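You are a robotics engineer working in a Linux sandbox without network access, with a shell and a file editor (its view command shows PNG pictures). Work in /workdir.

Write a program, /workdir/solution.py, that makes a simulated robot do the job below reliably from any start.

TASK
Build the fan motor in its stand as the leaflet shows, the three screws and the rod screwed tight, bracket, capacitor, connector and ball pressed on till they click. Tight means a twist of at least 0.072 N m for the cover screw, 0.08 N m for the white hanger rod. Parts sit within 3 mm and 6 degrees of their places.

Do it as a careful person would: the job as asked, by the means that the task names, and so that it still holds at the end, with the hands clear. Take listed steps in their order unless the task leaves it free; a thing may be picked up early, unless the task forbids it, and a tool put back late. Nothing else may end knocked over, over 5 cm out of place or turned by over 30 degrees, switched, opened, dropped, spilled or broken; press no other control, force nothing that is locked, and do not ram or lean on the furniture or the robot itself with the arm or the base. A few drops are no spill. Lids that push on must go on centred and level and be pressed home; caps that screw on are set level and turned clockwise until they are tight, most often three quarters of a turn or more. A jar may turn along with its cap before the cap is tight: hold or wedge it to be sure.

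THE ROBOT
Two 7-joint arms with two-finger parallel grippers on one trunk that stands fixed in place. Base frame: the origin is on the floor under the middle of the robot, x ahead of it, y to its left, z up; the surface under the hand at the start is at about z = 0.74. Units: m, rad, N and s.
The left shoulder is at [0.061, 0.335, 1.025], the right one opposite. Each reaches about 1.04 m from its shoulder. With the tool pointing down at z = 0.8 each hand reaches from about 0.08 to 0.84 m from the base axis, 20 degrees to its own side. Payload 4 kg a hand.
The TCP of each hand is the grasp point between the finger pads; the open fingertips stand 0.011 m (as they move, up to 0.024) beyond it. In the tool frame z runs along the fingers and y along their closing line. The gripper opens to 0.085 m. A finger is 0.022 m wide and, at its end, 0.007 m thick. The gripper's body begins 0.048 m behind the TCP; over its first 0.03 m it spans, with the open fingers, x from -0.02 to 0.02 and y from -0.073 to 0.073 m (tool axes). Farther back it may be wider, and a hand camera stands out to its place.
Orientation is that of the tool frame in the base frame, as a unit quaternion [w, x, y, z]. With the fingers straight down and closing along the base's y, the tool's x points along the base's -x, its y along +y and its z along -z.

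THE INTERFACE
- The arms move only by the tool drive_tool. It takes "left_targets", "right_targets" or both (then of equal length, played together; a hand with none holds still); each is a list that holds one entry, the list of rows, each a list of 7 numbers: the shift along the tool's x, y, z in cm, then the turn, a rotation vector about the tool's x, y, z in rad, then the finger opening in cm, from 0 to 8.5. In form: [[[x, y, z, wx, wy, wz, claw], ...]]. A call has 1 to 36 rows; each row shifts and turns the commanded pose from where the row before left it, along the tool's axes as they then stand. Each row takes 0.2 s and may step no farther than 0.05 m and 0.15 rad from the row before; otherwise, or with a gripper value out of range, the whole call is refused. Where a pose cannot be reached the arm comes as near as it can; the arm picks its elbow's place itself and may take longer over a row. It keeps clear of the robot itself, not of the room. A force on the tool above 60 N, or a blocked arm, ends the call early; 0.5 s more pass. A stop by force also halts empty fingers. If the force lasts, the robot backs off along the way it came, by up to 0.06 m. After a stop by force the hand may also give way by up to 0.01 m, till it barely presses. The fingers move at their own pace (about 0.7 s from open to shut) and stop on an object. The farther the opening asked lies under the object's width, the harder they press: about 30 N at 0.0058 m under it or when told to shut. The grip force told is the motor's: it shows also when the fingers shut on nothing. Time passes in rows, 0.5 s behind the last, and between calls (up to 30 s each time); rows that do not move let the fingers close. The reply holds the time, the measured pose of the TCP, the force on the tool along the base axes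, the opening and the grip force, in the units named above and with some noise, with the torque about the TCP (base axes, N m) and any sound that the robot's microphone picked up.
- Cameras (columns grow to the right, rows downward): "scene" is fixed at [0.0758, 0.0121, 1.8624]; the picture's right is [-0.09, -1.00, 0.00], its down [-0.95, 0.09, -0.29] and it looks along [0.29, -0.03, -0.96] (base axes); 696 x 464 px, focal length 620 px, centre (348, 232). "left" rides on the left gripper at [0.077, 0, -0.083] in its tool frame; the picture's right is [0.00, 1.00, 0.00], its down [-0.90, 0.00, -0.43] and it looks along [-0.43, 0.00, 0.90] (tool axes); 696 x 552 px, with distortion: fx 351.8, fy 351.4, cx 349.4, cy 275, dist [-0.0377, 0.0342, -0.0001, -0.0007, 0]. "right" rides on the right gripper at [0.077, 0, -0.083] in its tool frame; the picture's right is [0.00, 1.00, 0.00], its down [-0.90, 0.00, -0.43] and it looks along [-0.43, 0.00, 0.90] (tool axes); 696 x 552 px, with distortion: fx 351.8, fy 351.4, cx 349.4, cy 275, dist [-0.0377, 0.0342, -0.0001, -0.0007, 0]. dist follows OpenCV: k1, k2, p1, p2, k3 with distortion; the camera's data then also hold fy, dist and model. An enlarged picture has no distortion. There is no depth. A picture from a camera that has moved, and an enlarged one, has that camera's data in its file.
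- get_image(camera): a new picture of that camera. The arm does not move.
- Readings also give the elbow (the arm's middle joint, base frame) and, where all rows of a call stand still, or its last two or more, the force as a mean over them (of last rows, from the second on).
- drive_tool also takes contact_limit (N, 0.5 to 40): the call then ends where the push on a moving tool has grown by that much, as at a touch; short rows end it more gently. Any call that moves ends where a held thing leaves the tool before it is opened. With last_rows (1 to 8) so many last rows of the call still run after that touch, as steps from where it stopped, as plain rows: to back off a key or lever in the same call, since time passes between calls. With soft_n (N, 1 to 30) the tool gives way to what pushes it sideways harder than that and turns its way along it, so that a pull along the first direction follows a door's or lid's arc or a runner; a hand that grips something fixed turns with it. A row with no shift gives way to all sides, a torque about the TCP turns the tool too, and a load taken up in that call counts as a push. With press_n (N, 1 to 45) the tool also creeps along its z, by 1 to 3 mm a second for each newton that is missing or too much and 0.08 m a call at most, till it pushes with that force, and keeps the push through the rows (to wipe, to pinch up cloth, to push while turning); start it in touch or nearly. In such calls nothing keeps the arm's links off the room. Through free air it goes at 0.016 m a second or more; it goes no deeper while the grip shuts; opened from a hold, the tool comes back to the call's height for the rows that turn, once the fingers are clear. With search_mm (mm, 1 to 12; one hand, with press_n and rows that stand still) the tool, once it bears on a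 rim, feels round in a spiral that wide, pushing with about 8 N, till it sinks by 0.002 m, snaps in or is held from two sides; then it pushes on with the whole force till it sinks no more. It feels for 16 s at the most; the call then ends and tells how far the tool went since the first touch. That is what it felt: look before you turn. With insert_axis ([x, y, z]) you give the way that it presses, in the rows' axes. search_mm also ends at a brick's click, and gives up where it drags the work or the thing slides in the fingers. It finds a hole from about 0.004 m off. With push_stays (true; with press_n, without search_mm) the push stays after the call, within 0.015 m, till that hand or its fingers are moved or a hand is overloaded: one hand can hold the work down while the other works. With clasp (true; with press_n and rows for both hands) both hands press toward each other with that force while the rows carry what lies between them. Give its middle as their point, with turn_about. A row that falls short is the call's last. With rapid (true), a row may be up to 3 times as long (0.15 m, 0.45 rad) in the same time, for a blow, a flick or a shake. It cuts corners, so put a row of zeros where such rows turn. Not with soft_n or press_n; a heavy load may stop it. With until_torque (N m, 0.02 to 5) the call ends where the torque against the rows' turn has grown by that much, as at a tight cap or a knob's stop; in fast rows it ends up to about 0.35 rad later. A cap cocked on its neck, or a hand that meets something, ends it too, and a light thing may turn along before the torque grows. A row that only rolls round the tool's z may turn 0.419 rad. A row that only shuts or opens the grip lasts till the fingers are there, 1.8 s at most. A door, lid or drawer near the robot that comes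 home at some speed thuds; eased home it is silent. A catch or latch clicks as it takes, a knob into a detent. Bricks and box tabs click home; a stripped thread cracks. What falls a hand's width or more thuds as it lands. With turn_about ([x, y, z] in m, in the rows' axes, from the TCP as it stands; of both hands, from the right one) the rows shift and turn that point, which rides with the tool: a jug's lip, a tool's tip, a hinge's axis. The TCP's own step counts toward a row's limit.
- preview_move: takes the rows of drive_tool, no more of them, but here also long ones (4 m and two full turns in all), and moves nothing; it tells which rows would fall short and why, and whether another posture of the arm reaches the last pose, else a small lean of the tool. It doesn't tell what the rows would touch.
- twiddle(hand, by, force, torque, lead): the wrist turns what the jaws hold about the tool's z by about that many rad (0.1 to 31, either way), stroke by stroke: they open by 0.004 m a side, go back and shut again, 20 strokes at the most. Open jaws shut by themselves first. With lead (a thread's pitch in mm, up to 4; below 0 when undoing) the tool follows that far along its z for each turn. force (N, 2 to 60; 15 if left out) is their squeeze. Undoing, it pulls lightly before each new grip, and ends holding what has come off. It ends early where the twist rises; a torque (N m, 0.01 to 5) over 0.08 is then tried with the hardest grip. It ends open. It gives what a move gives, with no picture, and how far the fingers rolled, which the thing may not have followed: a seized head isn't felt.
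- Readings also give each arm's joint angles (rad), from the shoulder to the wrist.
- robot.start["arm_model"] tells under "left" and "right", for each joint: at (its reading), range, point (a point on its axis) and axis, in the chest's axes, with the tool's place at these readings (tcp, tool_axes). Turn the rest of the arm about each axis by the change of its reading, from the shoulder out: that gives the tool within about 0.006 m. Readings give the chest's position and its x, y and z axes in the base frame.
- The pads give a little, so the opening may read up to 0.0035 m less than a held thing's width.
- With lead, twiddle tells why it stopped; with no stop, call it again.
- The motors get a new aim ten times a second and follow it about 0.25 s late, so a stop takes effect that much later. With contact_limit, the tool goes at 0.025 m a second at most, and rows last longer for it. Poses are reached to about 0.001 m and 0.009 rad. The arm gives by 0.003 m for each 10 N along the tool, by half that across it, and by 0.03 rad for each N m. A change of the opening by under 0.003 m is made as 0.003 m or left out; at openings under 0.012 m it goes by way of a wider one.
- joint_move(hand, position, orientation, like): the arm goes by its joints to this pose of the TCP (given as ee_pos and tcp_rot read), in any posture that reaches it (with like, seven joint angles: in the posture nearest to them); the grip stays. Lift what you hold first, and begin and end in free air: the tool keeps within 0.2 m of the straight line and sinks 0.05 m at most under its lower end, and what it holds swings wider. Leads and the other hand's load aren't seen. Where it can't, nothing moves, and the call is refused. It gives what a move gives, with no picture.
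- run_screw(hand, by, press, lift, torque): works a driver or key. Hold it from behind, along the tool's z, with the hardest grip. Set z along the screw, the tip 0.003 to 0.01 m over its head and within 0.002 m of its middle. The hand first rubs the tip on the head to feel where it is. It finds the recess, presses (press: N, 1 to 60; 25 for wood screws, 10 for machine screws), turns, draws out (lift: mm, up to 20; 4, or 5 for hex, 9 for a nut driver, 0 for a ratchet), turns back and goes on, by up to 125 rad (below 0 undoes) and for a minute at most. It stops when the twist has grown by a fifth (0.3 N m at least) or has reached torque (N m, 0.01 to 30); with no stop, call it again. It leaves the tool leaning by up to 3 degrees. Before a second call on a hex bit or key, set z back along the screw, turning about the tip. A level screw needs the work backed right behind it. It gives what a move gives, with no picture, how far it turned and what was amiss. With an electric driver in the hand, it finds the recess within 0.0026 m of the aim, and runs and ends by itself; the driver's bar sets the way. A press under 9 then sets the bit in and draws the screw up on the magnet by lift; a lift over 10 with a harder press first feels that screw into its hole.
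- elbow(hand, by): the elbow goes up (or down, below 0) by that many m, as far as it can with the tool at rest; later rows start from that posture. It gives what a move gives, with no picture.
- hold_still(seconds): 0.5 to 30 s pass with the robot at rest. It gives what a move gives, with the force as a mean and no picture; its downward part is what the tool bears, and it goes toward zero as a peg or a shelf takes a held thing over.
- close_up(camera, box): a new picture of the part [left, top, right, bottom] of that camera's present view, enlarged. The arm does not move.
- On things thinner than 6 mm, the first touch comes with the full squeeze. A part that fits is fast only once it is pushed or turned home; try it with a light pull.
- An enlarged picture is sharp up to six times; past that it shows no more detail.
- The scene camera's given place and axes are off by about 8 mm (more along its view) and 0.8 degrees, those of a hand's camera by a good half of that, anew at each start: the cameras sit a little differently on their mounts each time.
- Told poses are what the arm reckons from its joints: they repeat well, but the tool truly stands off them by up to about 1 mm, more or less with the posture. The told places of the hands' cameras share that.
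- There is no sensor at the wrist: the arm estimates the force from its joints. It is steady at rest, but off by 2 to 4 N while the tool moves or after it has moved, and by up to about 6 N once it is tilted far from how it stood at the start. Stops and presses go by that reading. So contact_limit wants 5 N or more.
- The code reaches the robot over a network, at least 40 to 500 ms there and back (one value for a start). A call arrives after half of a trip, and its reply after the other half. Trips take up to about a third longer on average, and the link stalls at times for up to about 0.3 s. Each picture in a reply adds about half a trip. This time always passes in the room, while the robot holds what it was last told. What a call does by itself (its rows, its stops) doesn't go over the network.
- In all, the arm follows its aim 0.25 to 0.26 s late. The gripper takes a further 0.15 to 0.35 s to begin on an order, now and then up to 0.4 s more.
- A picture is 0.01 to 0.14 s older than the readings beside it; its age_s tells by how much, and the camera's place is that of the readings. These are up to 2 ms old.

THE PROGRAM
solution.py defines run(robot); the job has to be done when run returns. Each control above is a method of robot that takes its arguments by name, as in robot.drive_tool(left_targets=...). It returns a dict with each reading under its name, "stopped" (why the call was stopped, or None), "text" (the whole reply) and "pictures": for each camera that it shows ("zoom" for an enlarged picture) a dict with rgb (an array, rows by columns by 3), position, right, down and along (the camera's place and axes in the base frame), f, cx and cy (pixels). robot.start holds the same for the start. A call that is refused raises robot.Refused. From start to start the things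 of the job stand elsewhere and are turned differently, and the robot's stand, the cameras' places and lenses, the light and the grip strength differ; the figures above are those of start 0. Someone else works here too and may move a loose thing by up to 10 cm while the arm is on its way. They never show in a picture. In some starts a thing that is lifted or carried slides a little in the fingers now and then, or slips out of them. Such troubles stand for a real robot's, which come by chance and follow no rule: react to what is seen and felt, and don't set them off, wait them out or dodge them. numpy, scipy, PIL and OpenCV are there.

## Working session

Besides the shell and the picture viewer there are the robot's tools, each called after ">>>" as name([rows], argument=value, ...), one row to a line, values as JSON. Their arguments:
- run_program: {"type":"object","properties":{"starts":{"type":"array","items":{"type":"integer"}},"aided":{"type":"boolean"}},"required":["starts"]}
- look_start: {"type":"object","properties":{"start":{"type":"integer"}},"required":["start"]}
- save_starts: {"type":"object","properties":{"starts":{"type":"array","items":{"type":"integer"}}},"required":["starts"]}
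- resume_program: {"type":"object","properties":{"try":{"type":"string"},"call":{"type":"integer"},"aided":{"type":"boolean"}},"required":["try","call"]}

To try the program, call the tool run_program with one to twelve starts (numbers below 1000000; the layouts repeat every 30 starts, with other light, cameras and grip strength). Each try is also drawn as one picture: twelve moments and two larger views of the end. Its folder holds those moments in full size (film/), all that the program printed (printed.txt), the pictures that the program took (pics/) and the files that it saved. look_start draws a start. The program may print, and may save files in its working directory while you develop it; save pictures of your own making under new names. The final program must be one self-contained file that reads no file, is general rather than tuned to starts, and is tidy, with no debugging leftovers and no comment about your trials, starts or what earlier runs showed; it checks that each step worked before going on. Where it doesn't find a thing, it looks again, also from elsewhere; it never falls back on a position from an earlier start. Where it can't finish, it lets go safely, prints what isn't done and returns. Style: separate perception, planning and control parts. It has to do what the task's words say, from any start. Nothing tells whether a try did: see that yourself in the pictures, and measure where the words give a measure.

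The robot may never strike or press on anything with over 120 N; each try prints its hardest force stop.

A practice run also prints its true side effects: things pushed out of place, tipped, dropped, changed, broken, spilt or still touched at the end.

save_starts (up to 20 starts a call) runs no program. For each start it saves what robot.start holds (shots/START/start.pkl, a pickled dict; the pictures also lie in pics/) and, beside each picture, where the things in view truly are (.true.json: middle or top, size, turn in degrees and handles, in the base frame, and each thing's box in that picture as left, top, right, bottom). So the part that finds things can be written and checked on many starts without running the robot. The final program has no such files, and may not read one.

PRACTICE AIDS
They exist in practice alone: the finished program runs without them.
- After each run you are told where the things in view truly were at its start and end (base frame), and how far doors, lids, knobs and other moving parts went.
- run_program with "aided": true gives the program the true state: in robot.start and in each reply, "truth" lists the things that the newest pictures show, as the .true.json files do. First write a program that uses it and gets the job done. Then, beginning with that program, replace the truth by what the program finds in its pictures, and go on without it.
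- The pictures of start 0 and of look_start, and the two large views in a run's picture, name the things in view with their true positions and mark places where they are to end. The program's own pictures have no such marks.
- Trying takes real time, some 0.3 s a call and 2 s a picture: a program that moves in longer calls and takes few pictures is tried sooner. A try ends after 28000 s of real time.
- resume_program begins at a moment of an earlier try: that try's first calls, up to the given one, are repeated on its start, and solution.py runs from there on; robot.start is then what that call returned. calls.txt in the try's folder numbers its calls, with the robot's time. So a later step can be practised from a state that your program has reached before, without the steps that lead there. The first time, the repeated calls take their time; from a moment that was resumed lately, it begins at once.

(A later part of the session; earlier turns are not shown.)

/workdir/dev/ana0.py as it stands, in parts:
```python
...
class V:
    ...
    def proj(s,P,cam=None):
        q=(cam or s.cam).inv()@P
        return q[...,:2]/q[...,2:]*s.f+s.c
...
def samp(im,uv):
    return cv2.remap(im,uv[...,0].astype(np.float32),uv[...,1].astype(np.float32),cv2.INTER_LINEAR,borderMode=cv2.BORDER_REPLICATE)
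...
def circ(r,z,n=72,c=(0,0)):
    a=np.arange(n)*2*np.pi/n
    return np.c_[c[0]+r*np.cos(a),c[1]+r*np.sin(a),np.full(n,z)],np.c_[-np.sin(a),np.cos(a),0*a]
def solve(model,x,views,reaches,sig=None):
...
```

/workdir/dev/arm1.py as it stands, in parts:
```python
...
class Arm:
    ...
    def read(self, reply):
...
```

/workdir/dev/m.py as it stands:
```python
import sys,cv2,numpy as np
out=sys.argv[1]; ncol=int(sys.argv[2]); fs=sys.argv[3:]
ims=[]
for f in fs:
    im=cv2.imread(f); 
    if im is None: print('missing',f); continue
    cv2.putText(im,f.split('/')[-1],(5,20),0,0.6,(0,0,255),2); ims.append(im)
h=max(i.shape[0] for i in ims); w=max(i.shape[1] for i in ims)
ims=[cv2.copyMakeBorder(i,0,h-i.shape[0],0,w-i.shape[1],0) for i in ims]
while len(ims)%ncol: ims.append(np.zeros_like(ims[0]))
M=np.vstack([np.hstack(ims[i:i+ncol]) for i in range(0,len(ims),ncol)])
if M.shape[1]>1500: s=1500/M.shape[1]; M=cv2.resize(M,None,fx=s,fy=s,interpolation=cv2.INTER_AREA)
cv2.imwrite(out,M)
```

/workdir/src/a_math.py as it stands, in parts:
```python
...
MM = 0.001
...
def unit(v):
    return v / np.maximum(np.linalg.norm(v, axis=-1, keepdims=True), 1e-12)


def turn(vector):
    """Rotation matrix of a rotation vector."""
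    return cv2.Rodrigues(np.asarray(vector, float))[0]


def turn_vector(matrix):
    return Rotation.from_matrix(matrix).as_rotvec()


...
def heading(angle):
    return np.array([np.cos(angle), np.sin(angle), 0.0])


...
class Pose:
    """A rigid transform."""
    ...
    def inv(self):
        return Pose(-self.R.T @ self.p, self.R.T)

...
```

```bash
cd /workdir/runs/008_start0; cut -c1-260 printed.txt | head -60
```

```text
jump [-0.18  0.5   0.    1.6   0.    1.1   0.18] [-0.422  0.164 -0.265  1.672  0.042  1.311  0.15 ] [0.0002 0.0003 0.0001] None 7.8
jump [ 0.1  0.5  0.   1.6  0.   1.1 -0.1] [-0.201  0.152 -0.326  1.691  0.051  1.304 -0.138] [-0.0003 -0.0001 -0.0005] None 16.6
-135 0.13 [-0.8  0.2 -0.1] [ 0.1 -0.3 -0.1] [-0.1 -0.3  0. ] [-0.1 -0.3  0. ] [ 0.0069 -0.0045  0.0012] [ 0.651  0.632 -0.065  1.419  0.04   1.086 -2.374] [-0.2  0.1 -1.5] [ 0.13 -0.11 -0.22] 21.3
-90 0.13 [ 0.3 -0.4  0.2] [-0.7  0.7 -0.8] [-0.7  0.7 -0.8] [-0.7  0.6 -0.8] [ 0.0017  0.0036 -0.0036] [ 0.548  0.653 -0.244  1.403  0.162  1.107 -1.691] [0.3 1.1 0.5] [ 0.05  0.04 -0.08] 30.3
-45 0.13 [0.1 0.  0.7] [ 0.1  0.  -0.5] [ 0.1  0.  -0.3] [ 0.1  0.  -0.3] [0.0001 0.002  0.0066] [ 0.534  0.654 -0.269  1.401  0.18   1.11  -0.908] [-0.9 -0.4 -0.6] [ 0.2  -0.28 -0.02] 39.5
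0 0.13 [ 0.2  0.1 -0.3] [ 0.3  0.4 -0.1] [0.  0.1 0.3] [0.  0.1 0.3] [0.0019 0.0007 0.0016] [ 0.482  0.667 -0.361  1.401  0.244  1.117 -0.176] [-0.2  0.6 -0.1] [ 0.15 -0.01 -0.15] 48.6
45 0.13 [-0.4 -0.1  0.1] [ 0.6 -0.1  0. ] [0.6 0.  0. ] [0.6 0.  0. ] [ 0.0014 -0.0015  0.004 ] [ 0.661  0.635 -0.047  1.412  0.03   1.094  0.778] [ 0.   1.3 -0.3] [-0.06 -0.14  0.03] 58.5
90 0.13 [-0.6  0.2  0. ] [0.3 0.  0. ] [0.4 0.  0. ] [0.3 0.  0. ] [-0.0035 -0.0028 -0.0009] [ 0.545  0.653 -0.253  1.401  0.175  1.108  1.443] [-1.2  0.8 -1. ] [ 0.   -0.28 -0.23] 67.3
135 0.13 [ 0.5 -0.5  0.1] [-0.4  0.4  0. ] [-0.3  0.3  0.1] [-0.2  0.3  0.1] [ 0.0039 -0.0022  0.0006] [ 0.536  0.651 -0.265  1.41   0.176  1.1    2.231] [-0.8  0.6  0.5] [ 0.17 -0.19 -0.16] 76.6
0 0.13 [-0.1  0.3  0.1] [-0.2  0.3  0.2] [-0.2  0.3  0.1] [-0.1  0.2  0.1] [-0.0033  0.0031  0.0016] [ 0.888  0.646  0.34   1.417 -0.225  1.121  0.188] [ 0.3 -0.4 -0.2] [ 0.23  0.09 -0.09] 88.0
0 0.08 [-0.4 -0.2  0. ] [ 1.1 -0.4  0.2] [ 1.  -0.5  0.1] [ 1.  -0.5  0.1] [ 0.0033 -0.0031 -0.0066] [ 0.876  0.702  0.318  1.491 -0.244  0.984  0.201] [ 0.4 -0.7 -0.6] [ 0.24  0.06 -0.05] 95.8
0 0.18 [ 0.1  0.9 -0.5] [-0.4 -0.3 -0.3] [-0.4 -0.2  0.3] [-0.3 -0.2  0.3] [-0.0033  0.0031  0.0016] [ 0.878  0.593  0.328  1.333 -0.19   1.248  0.161] [-0.1  0.8 -0.6] [-0.03 -0.05 -0.12] 103.9
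0 0.25 [-0.8 -0.3 -0.3] [0.5 0.3 0.6] [0.5 0.2 0.4] [0.5 0.3 0.4] [0.0056 0.0021 0.0016] [ 0.881  0.552  0.358  1.18  -0.192  1.442  0.154] [-0.6 -0.2 -0.3] [ 0.11 -0.06 -0.08] 111.9
0 0.15 [ 0.2 -0.8  0.4] [ 0.2  0.5 -0.4] [ 0.2  0.4 -0.4] [ 0.1  0.4 -0.4] [-0.0033  0.0031 -0.0003] [ 0.993  0.513  0.321  1.581 -0.176  1.08   0.072] [-0.6  0.3 -1.4] [ 0.16 -0.13 -0.03] 120.1
0 0.15 [-0.4  0.3  0.4] [-0.5  0.3 -0.7] [-0.4  0.4 -0.6] [-0.4  0.4 -0.6] [ 0.0026 -0.0012 -0.0003] [ 0.806  0.532  0.356  1.555 -0.204  1.089  0.297] [ 0.9  0.4 -0.4] [0.11 0.08 0.03] 128.9
0 0.15 [ 0.8 -1.1  0.3] [ 0.1 -0.2  0. ] [ 0.1 -0.2  0.4] [ 0.1 -0.2  0.4] [-0.0038 -0.0014  0.0034] [ 0.929  0.696  0.319  1.246 -0.211  1.234  0.096] [-0.6  0.1 -1.3] [ 0.15 -0.06 -0.1 ] 137.8
0 0.15 [-0.8  0.6 -0.7] [ 0.1  0.6 -0.8] [ 0.   0.6 -0.8] [ 0.   0.6 -0.8] [ 0.0026 -0.0012 -0.0003] [ 0.841  0.674  0.34   1.295 -0.227  1.206  0.211] [0.3 0.7 0.1] [ 0.    0.   -0.12] 146.5
0 0.13 [ 0.6 -0.4  0.2] [-0.5  0.   0.2] [-0.4  0.  -0.1] [-0.4  0.  -0.1] [0.0031 0.0033 0.0016] [ 0.881  0.642  0.332  1.422 -0.223  1.114  0.188] [ 0.8  1.5 -0.5] [-0.05  0.1  -0.04] 154.4
MOVE right [0.5243 0.0559 0.9109] [-0.0109 -0.0108  0.0062] None
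0 30 [ 0.674  1.21  -0.162  0.276  0.147  2.049 -0.026] [-0.5 -1.  -0.7] [ 0.08  0.1  -0.28]
90 30 [ 1.079  0.78  -0.044  1.272  0.52   1.351  0.977] [ 0.5  0.3 -1.2] [-0.21 -0.07 -0.2 ]
-90 30 [ 0.367  0.785  0.164  1.265 -0.588  1.393 -0.918] [-1.1  1.  -1.7] [ 0.2  -0.07 -0.2 ]
150 30 [1.103 0.354 0.106 2.087 0.822 0.475 1.611] [0.2 2.3 2. ] [-0.1  -0.09 -0.12]
0 -25 [ 0.885  0.291  0.25   2.11  -0.279  0.325  0.283] [-1.   1.9  1. ] [-0.14 -0.35 -0.22]
MOVE right [ 0.4873 -0.3817  0.8554] [ 0.0152 -0.0049  0.0072] None
MOVE right [ 0.5208 -0.043   0.9244] [ 0.0021 -0.0001  0.0013] None
MOVE right [ 0.5922 -0.4237  0.9484] [-0.001   0.0216  0.009 ] stopped in row 7 (right hand): the arm was blocked; the commanded pose is now the measured one
```

```bash
cd /workdir; cat > dev/cal2.py <<'E'
exec(open('/workdir/dev/ana0.py').read())
import sys
views=[V(f) for f in sorted(glob.glob('/workdir/runs/008_start0/cal_*.pkl'))]
def geo(x):
    P,T=zip(circ(x[0],0),circ(x[1],0),*[circ(x[2],0,12,x[3]*heading(a*2*np.pi/3)) for a in range(3)])
    return np.vstack(P),np.vstack(T)
G=[.068,.0631,.00206,.078]
res={}
for v in views:
    def m(x,v):
        P,T=geo(G); o=Pose(x[:3],turn(x[3:6])); return v.told,o@P,T@o.R.T
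    best=None
    P,T=geo(G)
    g=np.hypot(v.gx,v.gy).sum(2); g=cv2.GaussianBlur(np.minimum(g,0.3),(0,0),1.5)
    for z in np.arange(.771,.795,.001):
        dx,dy=np.meshgrid(np.arange(-10,10.1,.5),np.arange(-10,10.1,.5)); c=np.c_[.467+dx.ravel()*MM,.007+dy.ravel()*MM,0*dx.ravel()+z]
        s=samp(g,v.proj(c[:,None]+P[None])).mean(1); k=s.argmax()
        if best is None or s[k]>best[0]: best=(s[k],c[k])
    x,per=solve(m,[*best[1],0,0,0],[v],[1.5,1,.7,.5,.5,.3]); res[v.name]=x
    mm=np.array([0,-0.9026*0.077-0.4305*-0.083,-0.4305*0.077+0.9026*-0.083])
    print(v.name,x*1000,np.array(per[0][1:]),(v.told.p-v.tool.p-v.told.R@mm)*1e3)
from scipy.optimize import least_squares
def f(x,vs,w=0.05):
    out=[]
    for v in vs:
        cam=v.told@Pose(x[:3],turn(x[3:6])); o=cam@v.told.inv()@Pose(res[v.name][:3],turn(res[v.name][3:]))
        out.append(np.r_[o.p-x[6:9],(turn_vector(o.R)-[0,0,x[9]])*w])
    return np.concatenate(out+[x[:6]*1e-2])
for vs in (views,views[:16],views[:7]):
    x=least_squares(f,np.r_[np.zeros(6),.477,.007,.781,0],args=(vs,)).x; print(x*1000)
    print(np.round(f(x,views,1)[:-6].reshape(-1,6)*1000,2))
    if vs is views: pickle.dump(x,open('/workdir/dev/calR.pkl','wb'))
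E
python3 dev/cal2.py
```

```text
cal_00 [466.5813   7.3065 783.1777   3.4924  -0.4251  -7.4586] [0.95   0.0243] [0.4244 0.1858 0.2449]
cal_01 [465.753    5.2298 783.0164   2.2338   4.0595  -6.7692] [0.95   0.0263] [ 0.1191 -0.3539  0.4246]
cal_02 [466.9975   3.4968 783.3093  -0.2613   6.4182  -7.6651] [0.95   0.0266] [ 0.4239 -0.3279  0.706 ]
cal_03 [468.7937   3.1721 783.2537  -3.4802   6.2616  -7.6534] [0.95   0.0292] [0.2205 0.1736 0.4313]
cal_04 [470.5263   3.5768 783.134   -7.4405   2.7841  -7.1205] [0.95   0.0291] [ 0.1225 -0.6123  0.3626]
cal_05 [471.3092   5.7745 783.0073  -6.7715  -0.7584  -7.512 ] [0.95  0.025] [ 0.4893 -0.3433  0.3992]
cal_06 [470.385    7.5494 783.0237  -3.363   -3.0093  -7.3312] [0.95   0.0257] [ 0.2453 -0.0449  0.1755]
cal_07 [468.6493   3.1097 783.3163  -4.2463   5.3345  -7.5134] [0.95   0.0297] [-0.2431  0.2129  0.5149]
cal_08 [468.8491   2.9907 783.3395  -4.0955   5.9684  -7.5802] [0.95   0.0296] [-0.3276 -0.285   0.456 ]
cal_09 [468.7381   2.7879 783.1932  -4.0476   5.5619  -7.485 ] [0.95   0.0299] [ 0.1507 -0.2643  0.2658]
cal_10 [468.5565   2.6221 783.4422  -3.9331   5.002   -7.3692] [0.95   0.0281] [ 0.2739 -0.5159  0.262 ]
cal_11 [468.6634   2.53   782.8714  -5.3463   3.7435  -7.2723] [0.95   0.0276] [ 0.0617 -0.3467  0.1904]
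cal_12 [469.1669   2.6791 783.1722  -3.1559   5.8352  -7.0522] [0.95   0.0294] [ 0.0936 -0.4658  0.4776]
cal_13 [468.329    3.1946 783.586   -4.2862   5.203   -7.0624] [0.95   0.0318] [-0.2681  0.0424  0.4012]
cal_14 [468.7961   2.95   783.6595  -3.3443   5.958   -7.2727] [0.95   0.0287] [ 0.221  -0.3706  0.6603]
cal_15 [468.7733   3.0612 783.3152  -4.0381   5.3886  -7.4992] [0.95   0.0294] [ 0.138  -0.207   0.7415]
cal_16 [469.3545   3.6383 783.8038  -4.6722   3.8779  -6.3435] [0.95   0.0442] [-0.0084 -0.3776  0.7081]
cal_17 [470.4643   6.3433 784.142   -4.276   -2.3209  -7.4707] [0.95   0.0543] [ 0.0844 -0.6815  0.5904]
cal_18 [466.8787   4.7294 783.8995   1.3237   4.8424  -7.6721] [0.9389 0.0454] [ 0.2505 -0.3077  0.4513]
cal_19 [468.7918   7.0715 783.6725   0.2655  -3.1778  -7.8428] [0.95   0.0465] [ 0.3153 -0.3977  0.4413]
cal_20 [468.0662   2.115  781.9863  -3.9099   7.9878  -6.592 ] [0.95   0.0189] [ 0.0062 -0.3143  0.265 ]
[ -2.6233  -1.1207   1.3375   5.3547   3.0392  -4.6483 468.6762   5.5099 781.1475  -1.9055]
[[-0.17  0.07 -0.06 -1.81  0.72 -0.06]
 [-0.34 -0.17 -0.23 -2.33  1.18  0.65]
 [ 0.06 -0.1   0.06 -1.42  1.14 -0.25]
 [ 0.02  0.25  0.   -0.59  1.69 -0.25]
 [-0.04 -0.19 -0.13 -2.17  1.6   0.3 ]
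 [ 0.07  0.16 -0.26 -2.21  2.14 -0.1 ]
 [-0.02  0.16 -0.25 -2.19  2.23  0.11]
 [-0.12  0.18  0.06 -1.35  0.77 -0.1 ]
 [-0.13 -0.08  0.09 -1.27  1.36 -0.17]
 [ 0.19  0.01 -0.06 -1.14  1.   -0.07]
 [ 0.34  0.05  0.2  -1.03  0.4   0.01]
 [-0.02  0.04 -0.07 -2.45 -0.82  0.14]
 [ 0.11 -0.18  0.13 -0.28  1.24  0.34]
 [-0.09  0.32  0.18 -1.39  0.66  0.36]
 [ 0.13 -0.08  0.28 -0.48  1.36  0.13]
 [ 0.    0.15  0.08 -1.14  0.8  -0.11]
 [-0.01  0.14  0.04 -0.2   0.68  0.97]
 [-0.02 -0.16  0.32 -1.55  2.76 -0.44]
 [ 0.02  0.2   0.09 -1.44 -0.19 -0.62]
 [ 0.08 -0.5  -0.14 -2.76  1.73 -0.81]
 [-0.05 -0.28 -0.34 -2.76  1.95 -0.03]]
[ -2.7093  -3.8712   7.1425   5.2947   3.0318  -5.3213 468.6178   5.5961 774.7288  -1.2433]
[[ 0.02  0.04 -0.06 -1.77  0.42 -0.12]
 [-0.25 -0.16 -0.23 -2.09  0.99  0.59]
 [ 0.1  -0.09  0.06 -1.12  1.18 -0.31]
 [-0.01  0.23  0.   -0.4   1.92 -0.31]
 [-0.08 -0.28 -0.13 -2.21  1.9   0.24]
 [ 0.08 -0.03 -0.26 -2.45  2.32 -0.15]
 [ 0.07  0.01 -0.25 -2.49  2.19  0.06]
 [-0.16  0.15  0.06 -1.16  1.01 -0.16]
 [-0.12 -0.1   0.09 -1.08  1.59 -0.23]
 [ 0.13 -0.02 -0.06 -0.96  1.24 -0.13]
 [ 0.27  0.08  0.2  -0.85  0.64 -0.05]
 [-0.07  0.04 -0.09 -2.26 -0.58  0.08]
 [ 0.03 -0.18  0.14 -0.09  1.48  0.29]
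 [-0.08  0.28  0.17 -1.2   0.9   0.31]
 [ 0.11 -0.09  0.28 -0.3   1.59  0.07]
 [-0.04  0.15  0.07 -0.96  1.03 -0.17]
 [-1.89 -1.46  0.53  0.15  1.05  0.75]
 [ 2.03 -2.8   1.2  -1.95  3.14 -0.72]
 [-1.91  2.65  0.96 -1.03 -0.58 -0.9 ]
 [ 3.33 -0.14  0.73 -3.29  1.57 -1.09]
 [ 1.99  1.45  0.24 -2.79  2.   -0.02]]
[ -2.5015   0.9799  -3.0492   5.3442   1.6206  -0.7869 468.5919   5.5348 785.8894  -5.9454]
[[-0.    0.02  0.06 -1.75  1.11 -0.12]
 [-0.17 -0.12 -0.1  -2.58  1.48  0.59]
 [ 0.14 -0.01  0.19 -1.79  1.18 -0.31]
 [ 0.01  0.29  0.13 -0.87  1.46 -0.31]
 [-0.09 -0.23 -0.   -2.2   1.25  0.24]
 [ 0.06  0.06 -0.13 -1.97  1.84 -0.15]
 [ 0.06 -0.01 -0.13 -1.81  2.22  0.06]
 [-0.13  0.24  0.19 -1.64  0.53 -0.16]
 [-0.17 -0.02  0.21 -1.54  1.14 -0.23]
 [ 0.2   0.05  0.07 -1.44  0.76 -0.13]
 [ 0.36  0.04  0.33 -1.33  0.19 -0.05]
 [-0.01 -0.19  0.07 -2.75 -1.06  0.08]
 [ 0.39 -0.16  0.24 -0.57  1.02  0.29]
 [-0.3   0.38  0.32 -1.67  0.41  0.31]
 [ 0.1   0.07  0.39 -0.76  1.14  0.07]
 [-0.    0.17  0.2  -1.44  0.58 -0.17]
 [ 1.38  1.4  -0.19 -1.65 -0.55  1.36]
 [-1.57  1.6  -0.19 -0.02  0.94  0.24]
 [ 1.73 -1.61 -0.42 -2.95  1.62  0.06]
 [-2.2  -1.05 -0.65 -0.43  2.13 -0.13]
 [-1.62 -1.57 -0.69 -1.7   2.86  0.14]]
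```

```bash
cd /workdir/runs/008_start0; python3 ../../dev/m.py ../../pics/a.png 2 fingR_85.png fingR_30.png fingR_14.png fingR_0.png
```

```text
(no output)
```

View /workdir/pics/a.png

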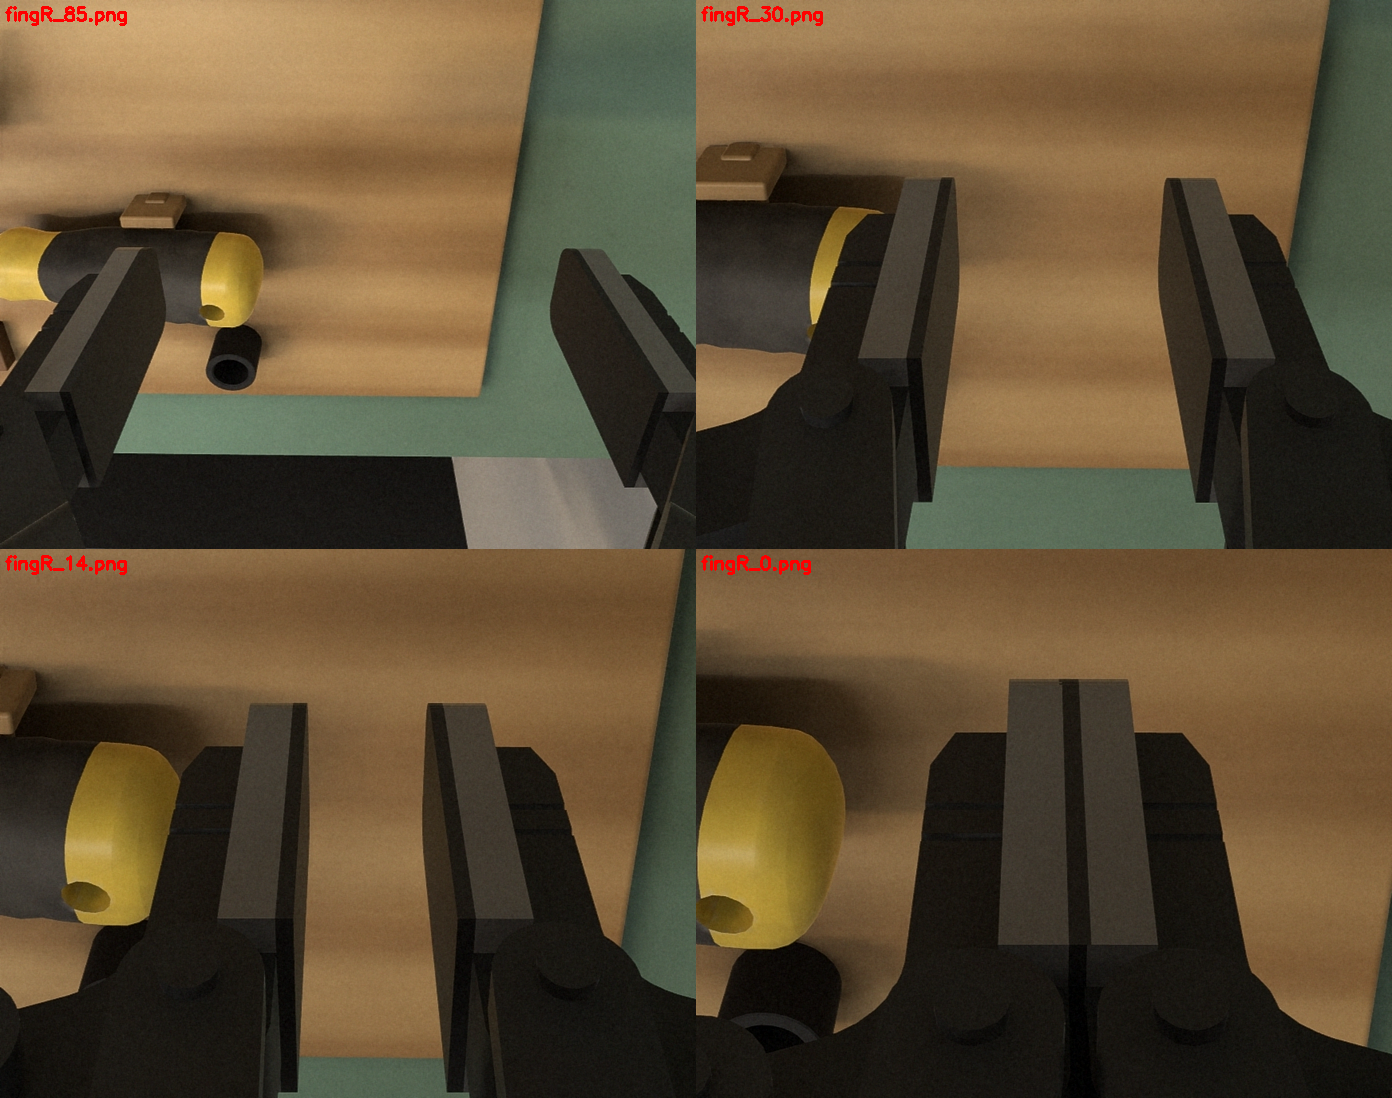

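```bash
cd /workdir; cat >> dev/cal2.py <<'E'
print('-----')
for al in (0,0.25,0.5,0.75,1):
    def told(v): return Pose((1-al)*v.told.p+al*(v.tool.p+v.told.R@mm),v.told.R)
    def f(x,vs,w=0.05):
        out=[]
        for v in vs:
            cam=told(v)@Pose(x[:3],turn(x[3:6])); o=cam@v.told.inv()@Pose(res[v.name][:3],turn(res[v.name][3:]))
            out.append(np.r_[o.p-x[6:9],(turn_vector(o.R)-[0,0,x[9]])*w])
        return np.concatenate(out+[x[:6]*1e-2])
    x=least_squares(f,np.r_[np.zeros(6),.477,.007,.781,0],args=(views,)).x; print(al,x*1000,f(x,views,1)[:-6].reshape(-1,6).std(0)*1000)
print(np.array([ (v.tool.R.T@v.told.R).ravel() for v in views]).mean(0).reshape(3,3).T)
print(np.array([ turn_vector(v.tool.R.T@v.told.R) for v in views]).std(0))
E
python3 dev/cal2.py | sed -n '/-----/,$p'
cat > dev/prof.py <<'E'
exec(open('/workdir/dev/ana0.py').read())
import sys
xR=pickle.load(open('/workdir/dev/calR.pkl','rb'))
CAL={'right':Pose(xR[:3],turn(xR[3:6])),'left':Pose([-0.0005,0.0009,0.0068],turn([-0.0027,-0.0062,0.0099]))}
def load(pat):
    vs=[V(f) for f in sorted(glob.glob('/workdir/runs/'+pat+'.pkl'))]
    for v in vs: v.cam=v.told@CAL[v.z['hand']]
    return vs
def resp(v,P,T):
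    uv=v.proj(P); t=unit(v.proj(P+T*1e-4)-uv)
    sh=uv.shape[:-1]; uv2=uv.reshape(-1,sh[-1],2)
    g=np.linalg.norm(samp(v.gx,uv2).reshape(*sh,3)*-t[...,1:]+samp(v.gy,uv2).reshape(*sh,3)*t[...,:1],axis=-1)
    return np.minimum(g,0.12)
def centre(vs,c,r,z,span=3):
    P,T=circ(r,z)
    for step,span in ((0.5,span),(0.1,0.6)):
        g=np.arange(-span,span+.01,step)*MM; dx,dy=np.meshgrid(g,g); cs=np.c_[c[0]+dx.ravel(),c[1]+dy.ravel(),0*dx.ravel()]
        s=sum(resp(v,cs[:,None]+P[None],T[None]+0*cs[:,None]).mean(1) for v in vs); c=cs[s.argmax()]
    return c
def profile(vs,c,rmax,z0,z1,step=0.1):
    rs=np.arange(0.5,rmax,step); zs=np.arange(z0,z1,step); M=np.zeros((len(zs),len(rs)))
    P,T=circ(1,0,36)
    for i,z in enumerate(zs):
        Q=rs[:,None,None]*MM*P[None]+[c[0],c[1],z*MM]
        M[i]=sum(resp(v,Q,T[None]+0*Q).mean(1) for v in vs)/len(vs)
    M2=ndimage.gaussian_filter(M,0.7)
    pk=(M2==ndimage.maximum_filter(M2,int(0.9/step)|1))
    out=sorted([(M2[i,j],rs[j],zs[i]) for i,j in zip(*np.nonzero(pk))],reverse=True)[:16]
    print('  '.join('r%.2f z%.2f (%.0f)'%(r,z,s*1000) for s,r,z in out))
    return M
if __name__=='__main__':
  for name,pat,c,r,rmax,z0,z1,st in [
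    ('lower','008_start0/cal_*',[.4687,.0055],.068,72,748,786,.2),
    ('upper','007_start0/upper_*',[.507,.217],None,72,745,790,.2),
    ('ring','007_start0/ring_*',[.4025,.382],None,65,745,766,.1),
    ('bearing','007_start0/bearing_*',[.3375,.232],None,20,745,762,.1),
    ('spacer','007_start0/spacer_*',[.3375,.297],None,13,745,762,.1),
    ('stator','007_start0/stator_*',[.634,.404],None,53,738,790,.2),
    ('shaft','007_start0/shaft_*',[.634,.404],None,10,820,848,.1),
    ('bracket','008_start0/bracket_*',[.464,-.169],None,14,745,766,.1),
    ('screw','008_start0/screwup_*',[.339,-.184],None,6,750,772,.1),
    ('collar','008_start0/collar_*',[.340,-.339],None,13,745,770,.1),
    ('ball','008_start0/ball_*',[.597,-.42],None,26,745,774,.1),
    ('bell','008_start0/bell_*',[.564,-.179],None,58,745,822,.2),
    ('rod','008_start0/rod_*',[.579,-.284],None,16,745,870,.2)]:
    vs=load(pat)
    key={'lower':(68,781),'upper':(22,785),'ring':(61.6,762),'bearing':(15,759),'spacer':(10.7,758),'stator':(50,765),'shaft':(6,844),'bracket':(11,762),'screw':(3.7,768),'collar':(10.7,766),'ball':(23.5,770),'bell':(12,818),'rod':(8,866)}[name]
    best=None
    for dr in np.arange(-1.5,1.6,.5):
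        for dz in (-1,0,1):
            cc=centre(vs,c,(key[0]+dr)*MM,(key[1]+dz)*MM); P,T=circ((key[0]+dr)*MM,(key[1]+dz)*MM); s=sum(resp(v,(P+cc)[None],T[None]).mean() for v in vs)
            if best is None or s>best[0]: best=(s,cc)
    print(name,best[1]); profile(vs,best[1],rmax,z0,z1,st)
E
python3 dev/prof.py
```

```text
-----
0 [ -2.6233  -1.1207   1.3375   5.3547   3.0392  -4.6483 468.6762   5.5099 781.1475  -1.9055] [0.1352 0.1969 0.1759 0.7529 0.8002 0.3882]
0.25 [ -2.6426  -1.0885   1.3454   5.3484   2.9865  -4.3357 468.6207   5.5723 781.0482  -2.1963] [0.1174 0.1686 0.161  0.7008 0.779  0.3768]
0.5 [ -2.662   -1.0563   1.3533   5.3421   2.9337  -4.0228 468.5652   5.6346 780.9488  -2.4874] [0.1145 0.1578 0.1552 0.6568 0.7646 0.3676]
0.75 [ -2.6812  -1.0241   1.3612   5.3358   2.8807  -3.7096 468.5097   5.697  780.8494  -2.7788] [0.1273 0.1677 0.1597 0.6227 0.7572 0.3608]
1 [ -2.7005  -0.9918   1.3691   5.3297   2.8275  -3.3962 468.4542   5.7593 780.75    -3.0705] [0.1521 0.1953 0.1737 0.6    0.7572 0.3566]
[[-0.0011  1.     -0.0001]
 [-0.9028 -0.001  -0.43  ]
 [-0.43   -0.0004  0.9028]]
[0.0009 0.0008 0.0009]
lower [ 0.4687  0.0055 -0.    ]
r63.10 z781.00 (117)  r43.90 z757.40 (114)  r67.90 z781.20 (110)  r18.70 z765.00 (109)  r54.90 z774.20 (108)  r62.50 z774.00 (103)  r17.30 z759.40 (94)  r19.30 z753.60 (65)  r20.30 z750.80 (63)  r21.70 z756.40 (61)  r68.10 z772.40 (60)  r20.70 z758.60 (54)  r67.70 z764.80 (52)  r65.70 z768.00 (51)  r21.90 z765.20 (50)  r64.90 z767.20 (50)
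upper [0.5076 0.2168 0.    ]
r11.30 z784.60 (120)  r40.10 z768.60 (109)  r45.90 z767.60 (107)  r67.70 z758.20 (102)  r22.50 z784.00 (67)  r0.50 z754.60 (55)  r12.10 z776.80 (49)  r40.90 z777.60 (48)  r8.10 z773.80 (46)  r0.50 z769.40 (45)  r38.70 z775.00 (45)  r38.30 z781.60 (44)  r0.50 z777.60 (44)  r37.50 z783.20 (42)  r44.90 z759.40 (41)  r36.50 z776.40 (38)
ring [ 0.4029  0.3819 -0.    ]
r50.90 z758.50 (108)  r50.90 z760.20 (108)  r61.30 z761.50 (106)  r50.70 z750.80 (90)  r51.70 z747.40 (71)  r52.00 z745.90 (65)  r54.00 z753.50 (61)  r50.00 z747.00 (58)  r48.00 z763.50 (57)  r54.00 z745.60 (57)  r48.10 z755.20 (51)  r47.40 z756.50 (50)  r53.40 z748.00 (49)  r60.80 z745.00 (46)  r47.90 z752.60 (46)  r55.60 z747.10 (43)
bearing [ 0.3378  0.2324 -0.    ]
r7.50 z758.30 (75)  r15.00 z758.90 (74)  r10.40 z758.90 (74)  r8.10 z758.90 (74)  r17.50 z758.10 (64)  r16.80 z758.90 (62)  r16.60 z760.10 (48)  r6.80 z750.00 (43)  r7.60 z748.30 (43)  r7.40 z748.90 (43)  r16.70 z755.90 (39)  r8.20 z747.00 (39)  r16.10 z756.90 (38)  r8.90 z755.40 (37)  r17.50 z748.60 (37)  r8.00 z753.30 (37)
spacer [0.3381 0.297  0.    ]
r10.60 z757.60 (73)  r7.80 z757.50 (66)  r7.50 z757.00 (66)  r11.20 z748.90 (49)  r8.90 z745.10 (44)  r7.30 z749.60 (43)  r7.40 z748.40 (42)  r8.10 z747.70 (42)  r11.00 z752.90 (40)  r5.70 z752.60 (40)  r10.90 z754.60 (39)  r8.20 z745.30 (36)  r11.50 z745.30 (35)  r8.50 z752.80 (35)  r7.90 z751.40 (35)  r4.80 z750.40 (34)
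stator [0.6337 0.4037 0.    ]
r18.10 z770.00 (107)  r49.70 z766.40 (89)  r26.70 z770.00 (80)  r32.10 z768.20 (79)  r26.90 z769.20 (79)  r44.70 z768.40 (79)  r32.30 z769.20 (78)  r44.90 z767.60 (78)  r45.10 z766.60 (77)  r27.90 z766.60 (76)  r27.10 z766.40 (76)  r40.70 z772.20 (75)  r32.30 z771.00 (73)  r33.10 z774.00 (72)  r35.90 z772.20 (71)  r33.10 z772.60 (71)
shaft [ 0.6335  0.4033 -0.    ]
r6.00 z843.80 (67)  r0.50 z832.30 (54)  r7.50 z836.20 (52)  r7.80 z830.80 (52)  r6.30 z837.20 (51)  r7.60 z834.80 (50)  r7.80 z829.80 (50)  r7.70 z833.50 (50)  r7.30 z840.30 (49)  r0.50 z830.90 (49)  r0.50 z833.80 (49)  r6.40 z835.80 (48)  r7.70 z832.10 (48)  r6.40 z834.40 (48)  r7.40 z837.60 (47)  r6.70 z830.30 (45)
bracket [ 0.4633 -0.1691 -0.    ]
r7.70 z761.30 (96)  r10.80 z762.50 (82)  r7.50 z751.90 (62)  r11.20 z752.60 (61)  r7.70 z748.60 (61)  r7.00 z750.50 (57)  r5.90 z756.00 (56)  r8.90 z745.00 (56)  r8.50 z755.20 (55)  r8.70 z748.80 (51)  r5.40 z754.30 (51)  r8.60 z749.40 (51)  r9.40 z757.00 (49)  r5.90 z765.90 (48)  r11.30 z749.90 (48)  r8.60 z751.40 (47)
screw [ 0.3387 -0.1836  0.    ]
r2.80 z768.20 (72)  r3.70 z768.20 (71)  r2.80 z769.60 (65)  r2.90 z755.30 (60)  r3.60 z769.50 (59)  r3.70 z766.50 (58)  r4.40 z767.00 (57)  r3.70 z765.60 (56)  r2.90 z763.60 (55)  r1.20 z766.70 (54)  r3.80 z762.90 (54)  r2.80 z770.90 (53)  r1.00 z767.30 (53)  r2.90 z765.30 (53)  r2.90 z765.80 (53)  r1.20 z765.10 (53)
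collar [ 0.3394 -0.339  -0.    ]
r10.70 z766.70 (74)  r7.50 z766.40 (66)  r10.70 z749.20 (50)  r11.70 z752.00 (46)  r11.10 z760.20 (45)  r11.00 z762.10 (42)  r11.10 z759.10 (41)  r11.00 z764.00 (41)  r11.60 z753.50 (40)  r11.80 z750.30 (39)  r7.00 z769.10 (39)  r11.50 z754.90 (39)  r6.80 z763.80 (38)  r11.50 z756.00 (37)  r11.30 z757.20 (37)  r9.50 z746.00 (37)
ball [ 0.596  -0.4202 -0.    ]
r9.20 z770.50 (77)  r23.40 z770.50 (72)  r7.60 z773.60 (38)  r9.20 z749.60 (37)  r1.10 z766.20 (36)  r8.00 z767.50 (36)  r23.90 z767.40 (36)  r24.50 z763.40 (35)  r24.10 z766.10 (35)  r9.50 z765.80 (33)  r24.30 z764.70 (33)  r9.50 z766.40 (33)  r9.60 z764.10 (33)  r9.70 z763.00 (33)  r0.50 z768.90 (33)  r10.90 z745.80 (32)
bell [ 0.5635 -0.1796 -0.    ]
r11.10 z818.20 (118)  r48.90 z791.60 (83)  r0.50 z784.80 (77)  r11.10 z801.40 (72)  r15.70 z817.80 (62)  r8.50 z808.60 (58)  r53.90 z759.20 (51)  r54.30 z767.00 (50)  r54.10 z768.20 (49)  r54.50 z754.40 (49)  r11.90 z805.00 (48)  r54.90 z764.40 (47)  r55.10 z763.40 (47)  r1.30 z787.40 (46)  r55.70 z761.00 (44)  r3.30 z777.00 (43)
rod [ 0.5784 -0.2842 -0.    ]
r7.90 z866.20 (91)  r8.90 z865.00 (69)  r9.10 z864.00 (69)  r8.70 z847.60 (65)  r13.90 z777.80 (64)  r10.90 z847.40 (62)  r10.90 z849.20 (61)  r9.90 z862.40 (59)  r9.70 z850.60 (57)  r10.50 z852.60 (56)  r9.30 z858.00 (53)  r9.30 z859.20 (53)  r10.30 z857.80 (52)  r9.50 z855.40 (51)  r14.10 z748.60 (48)  r14.30 z752.20 (48)
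```

```bash
cd /workdir/runs/008_start0; python3 ../../dev/m.py ../../pics/a.png 3 cap_low-110.png cap_low110.png cap_45.png conn_45.png conn_-135.png screwup_low-90.png screwly_top.png screwly_low90.png ball_low170.png ../007_start0/upear_low90.png ../007_start0/upear_low-60.png ../007_start0/stator_low-90.png
```

```text
(no output)
```

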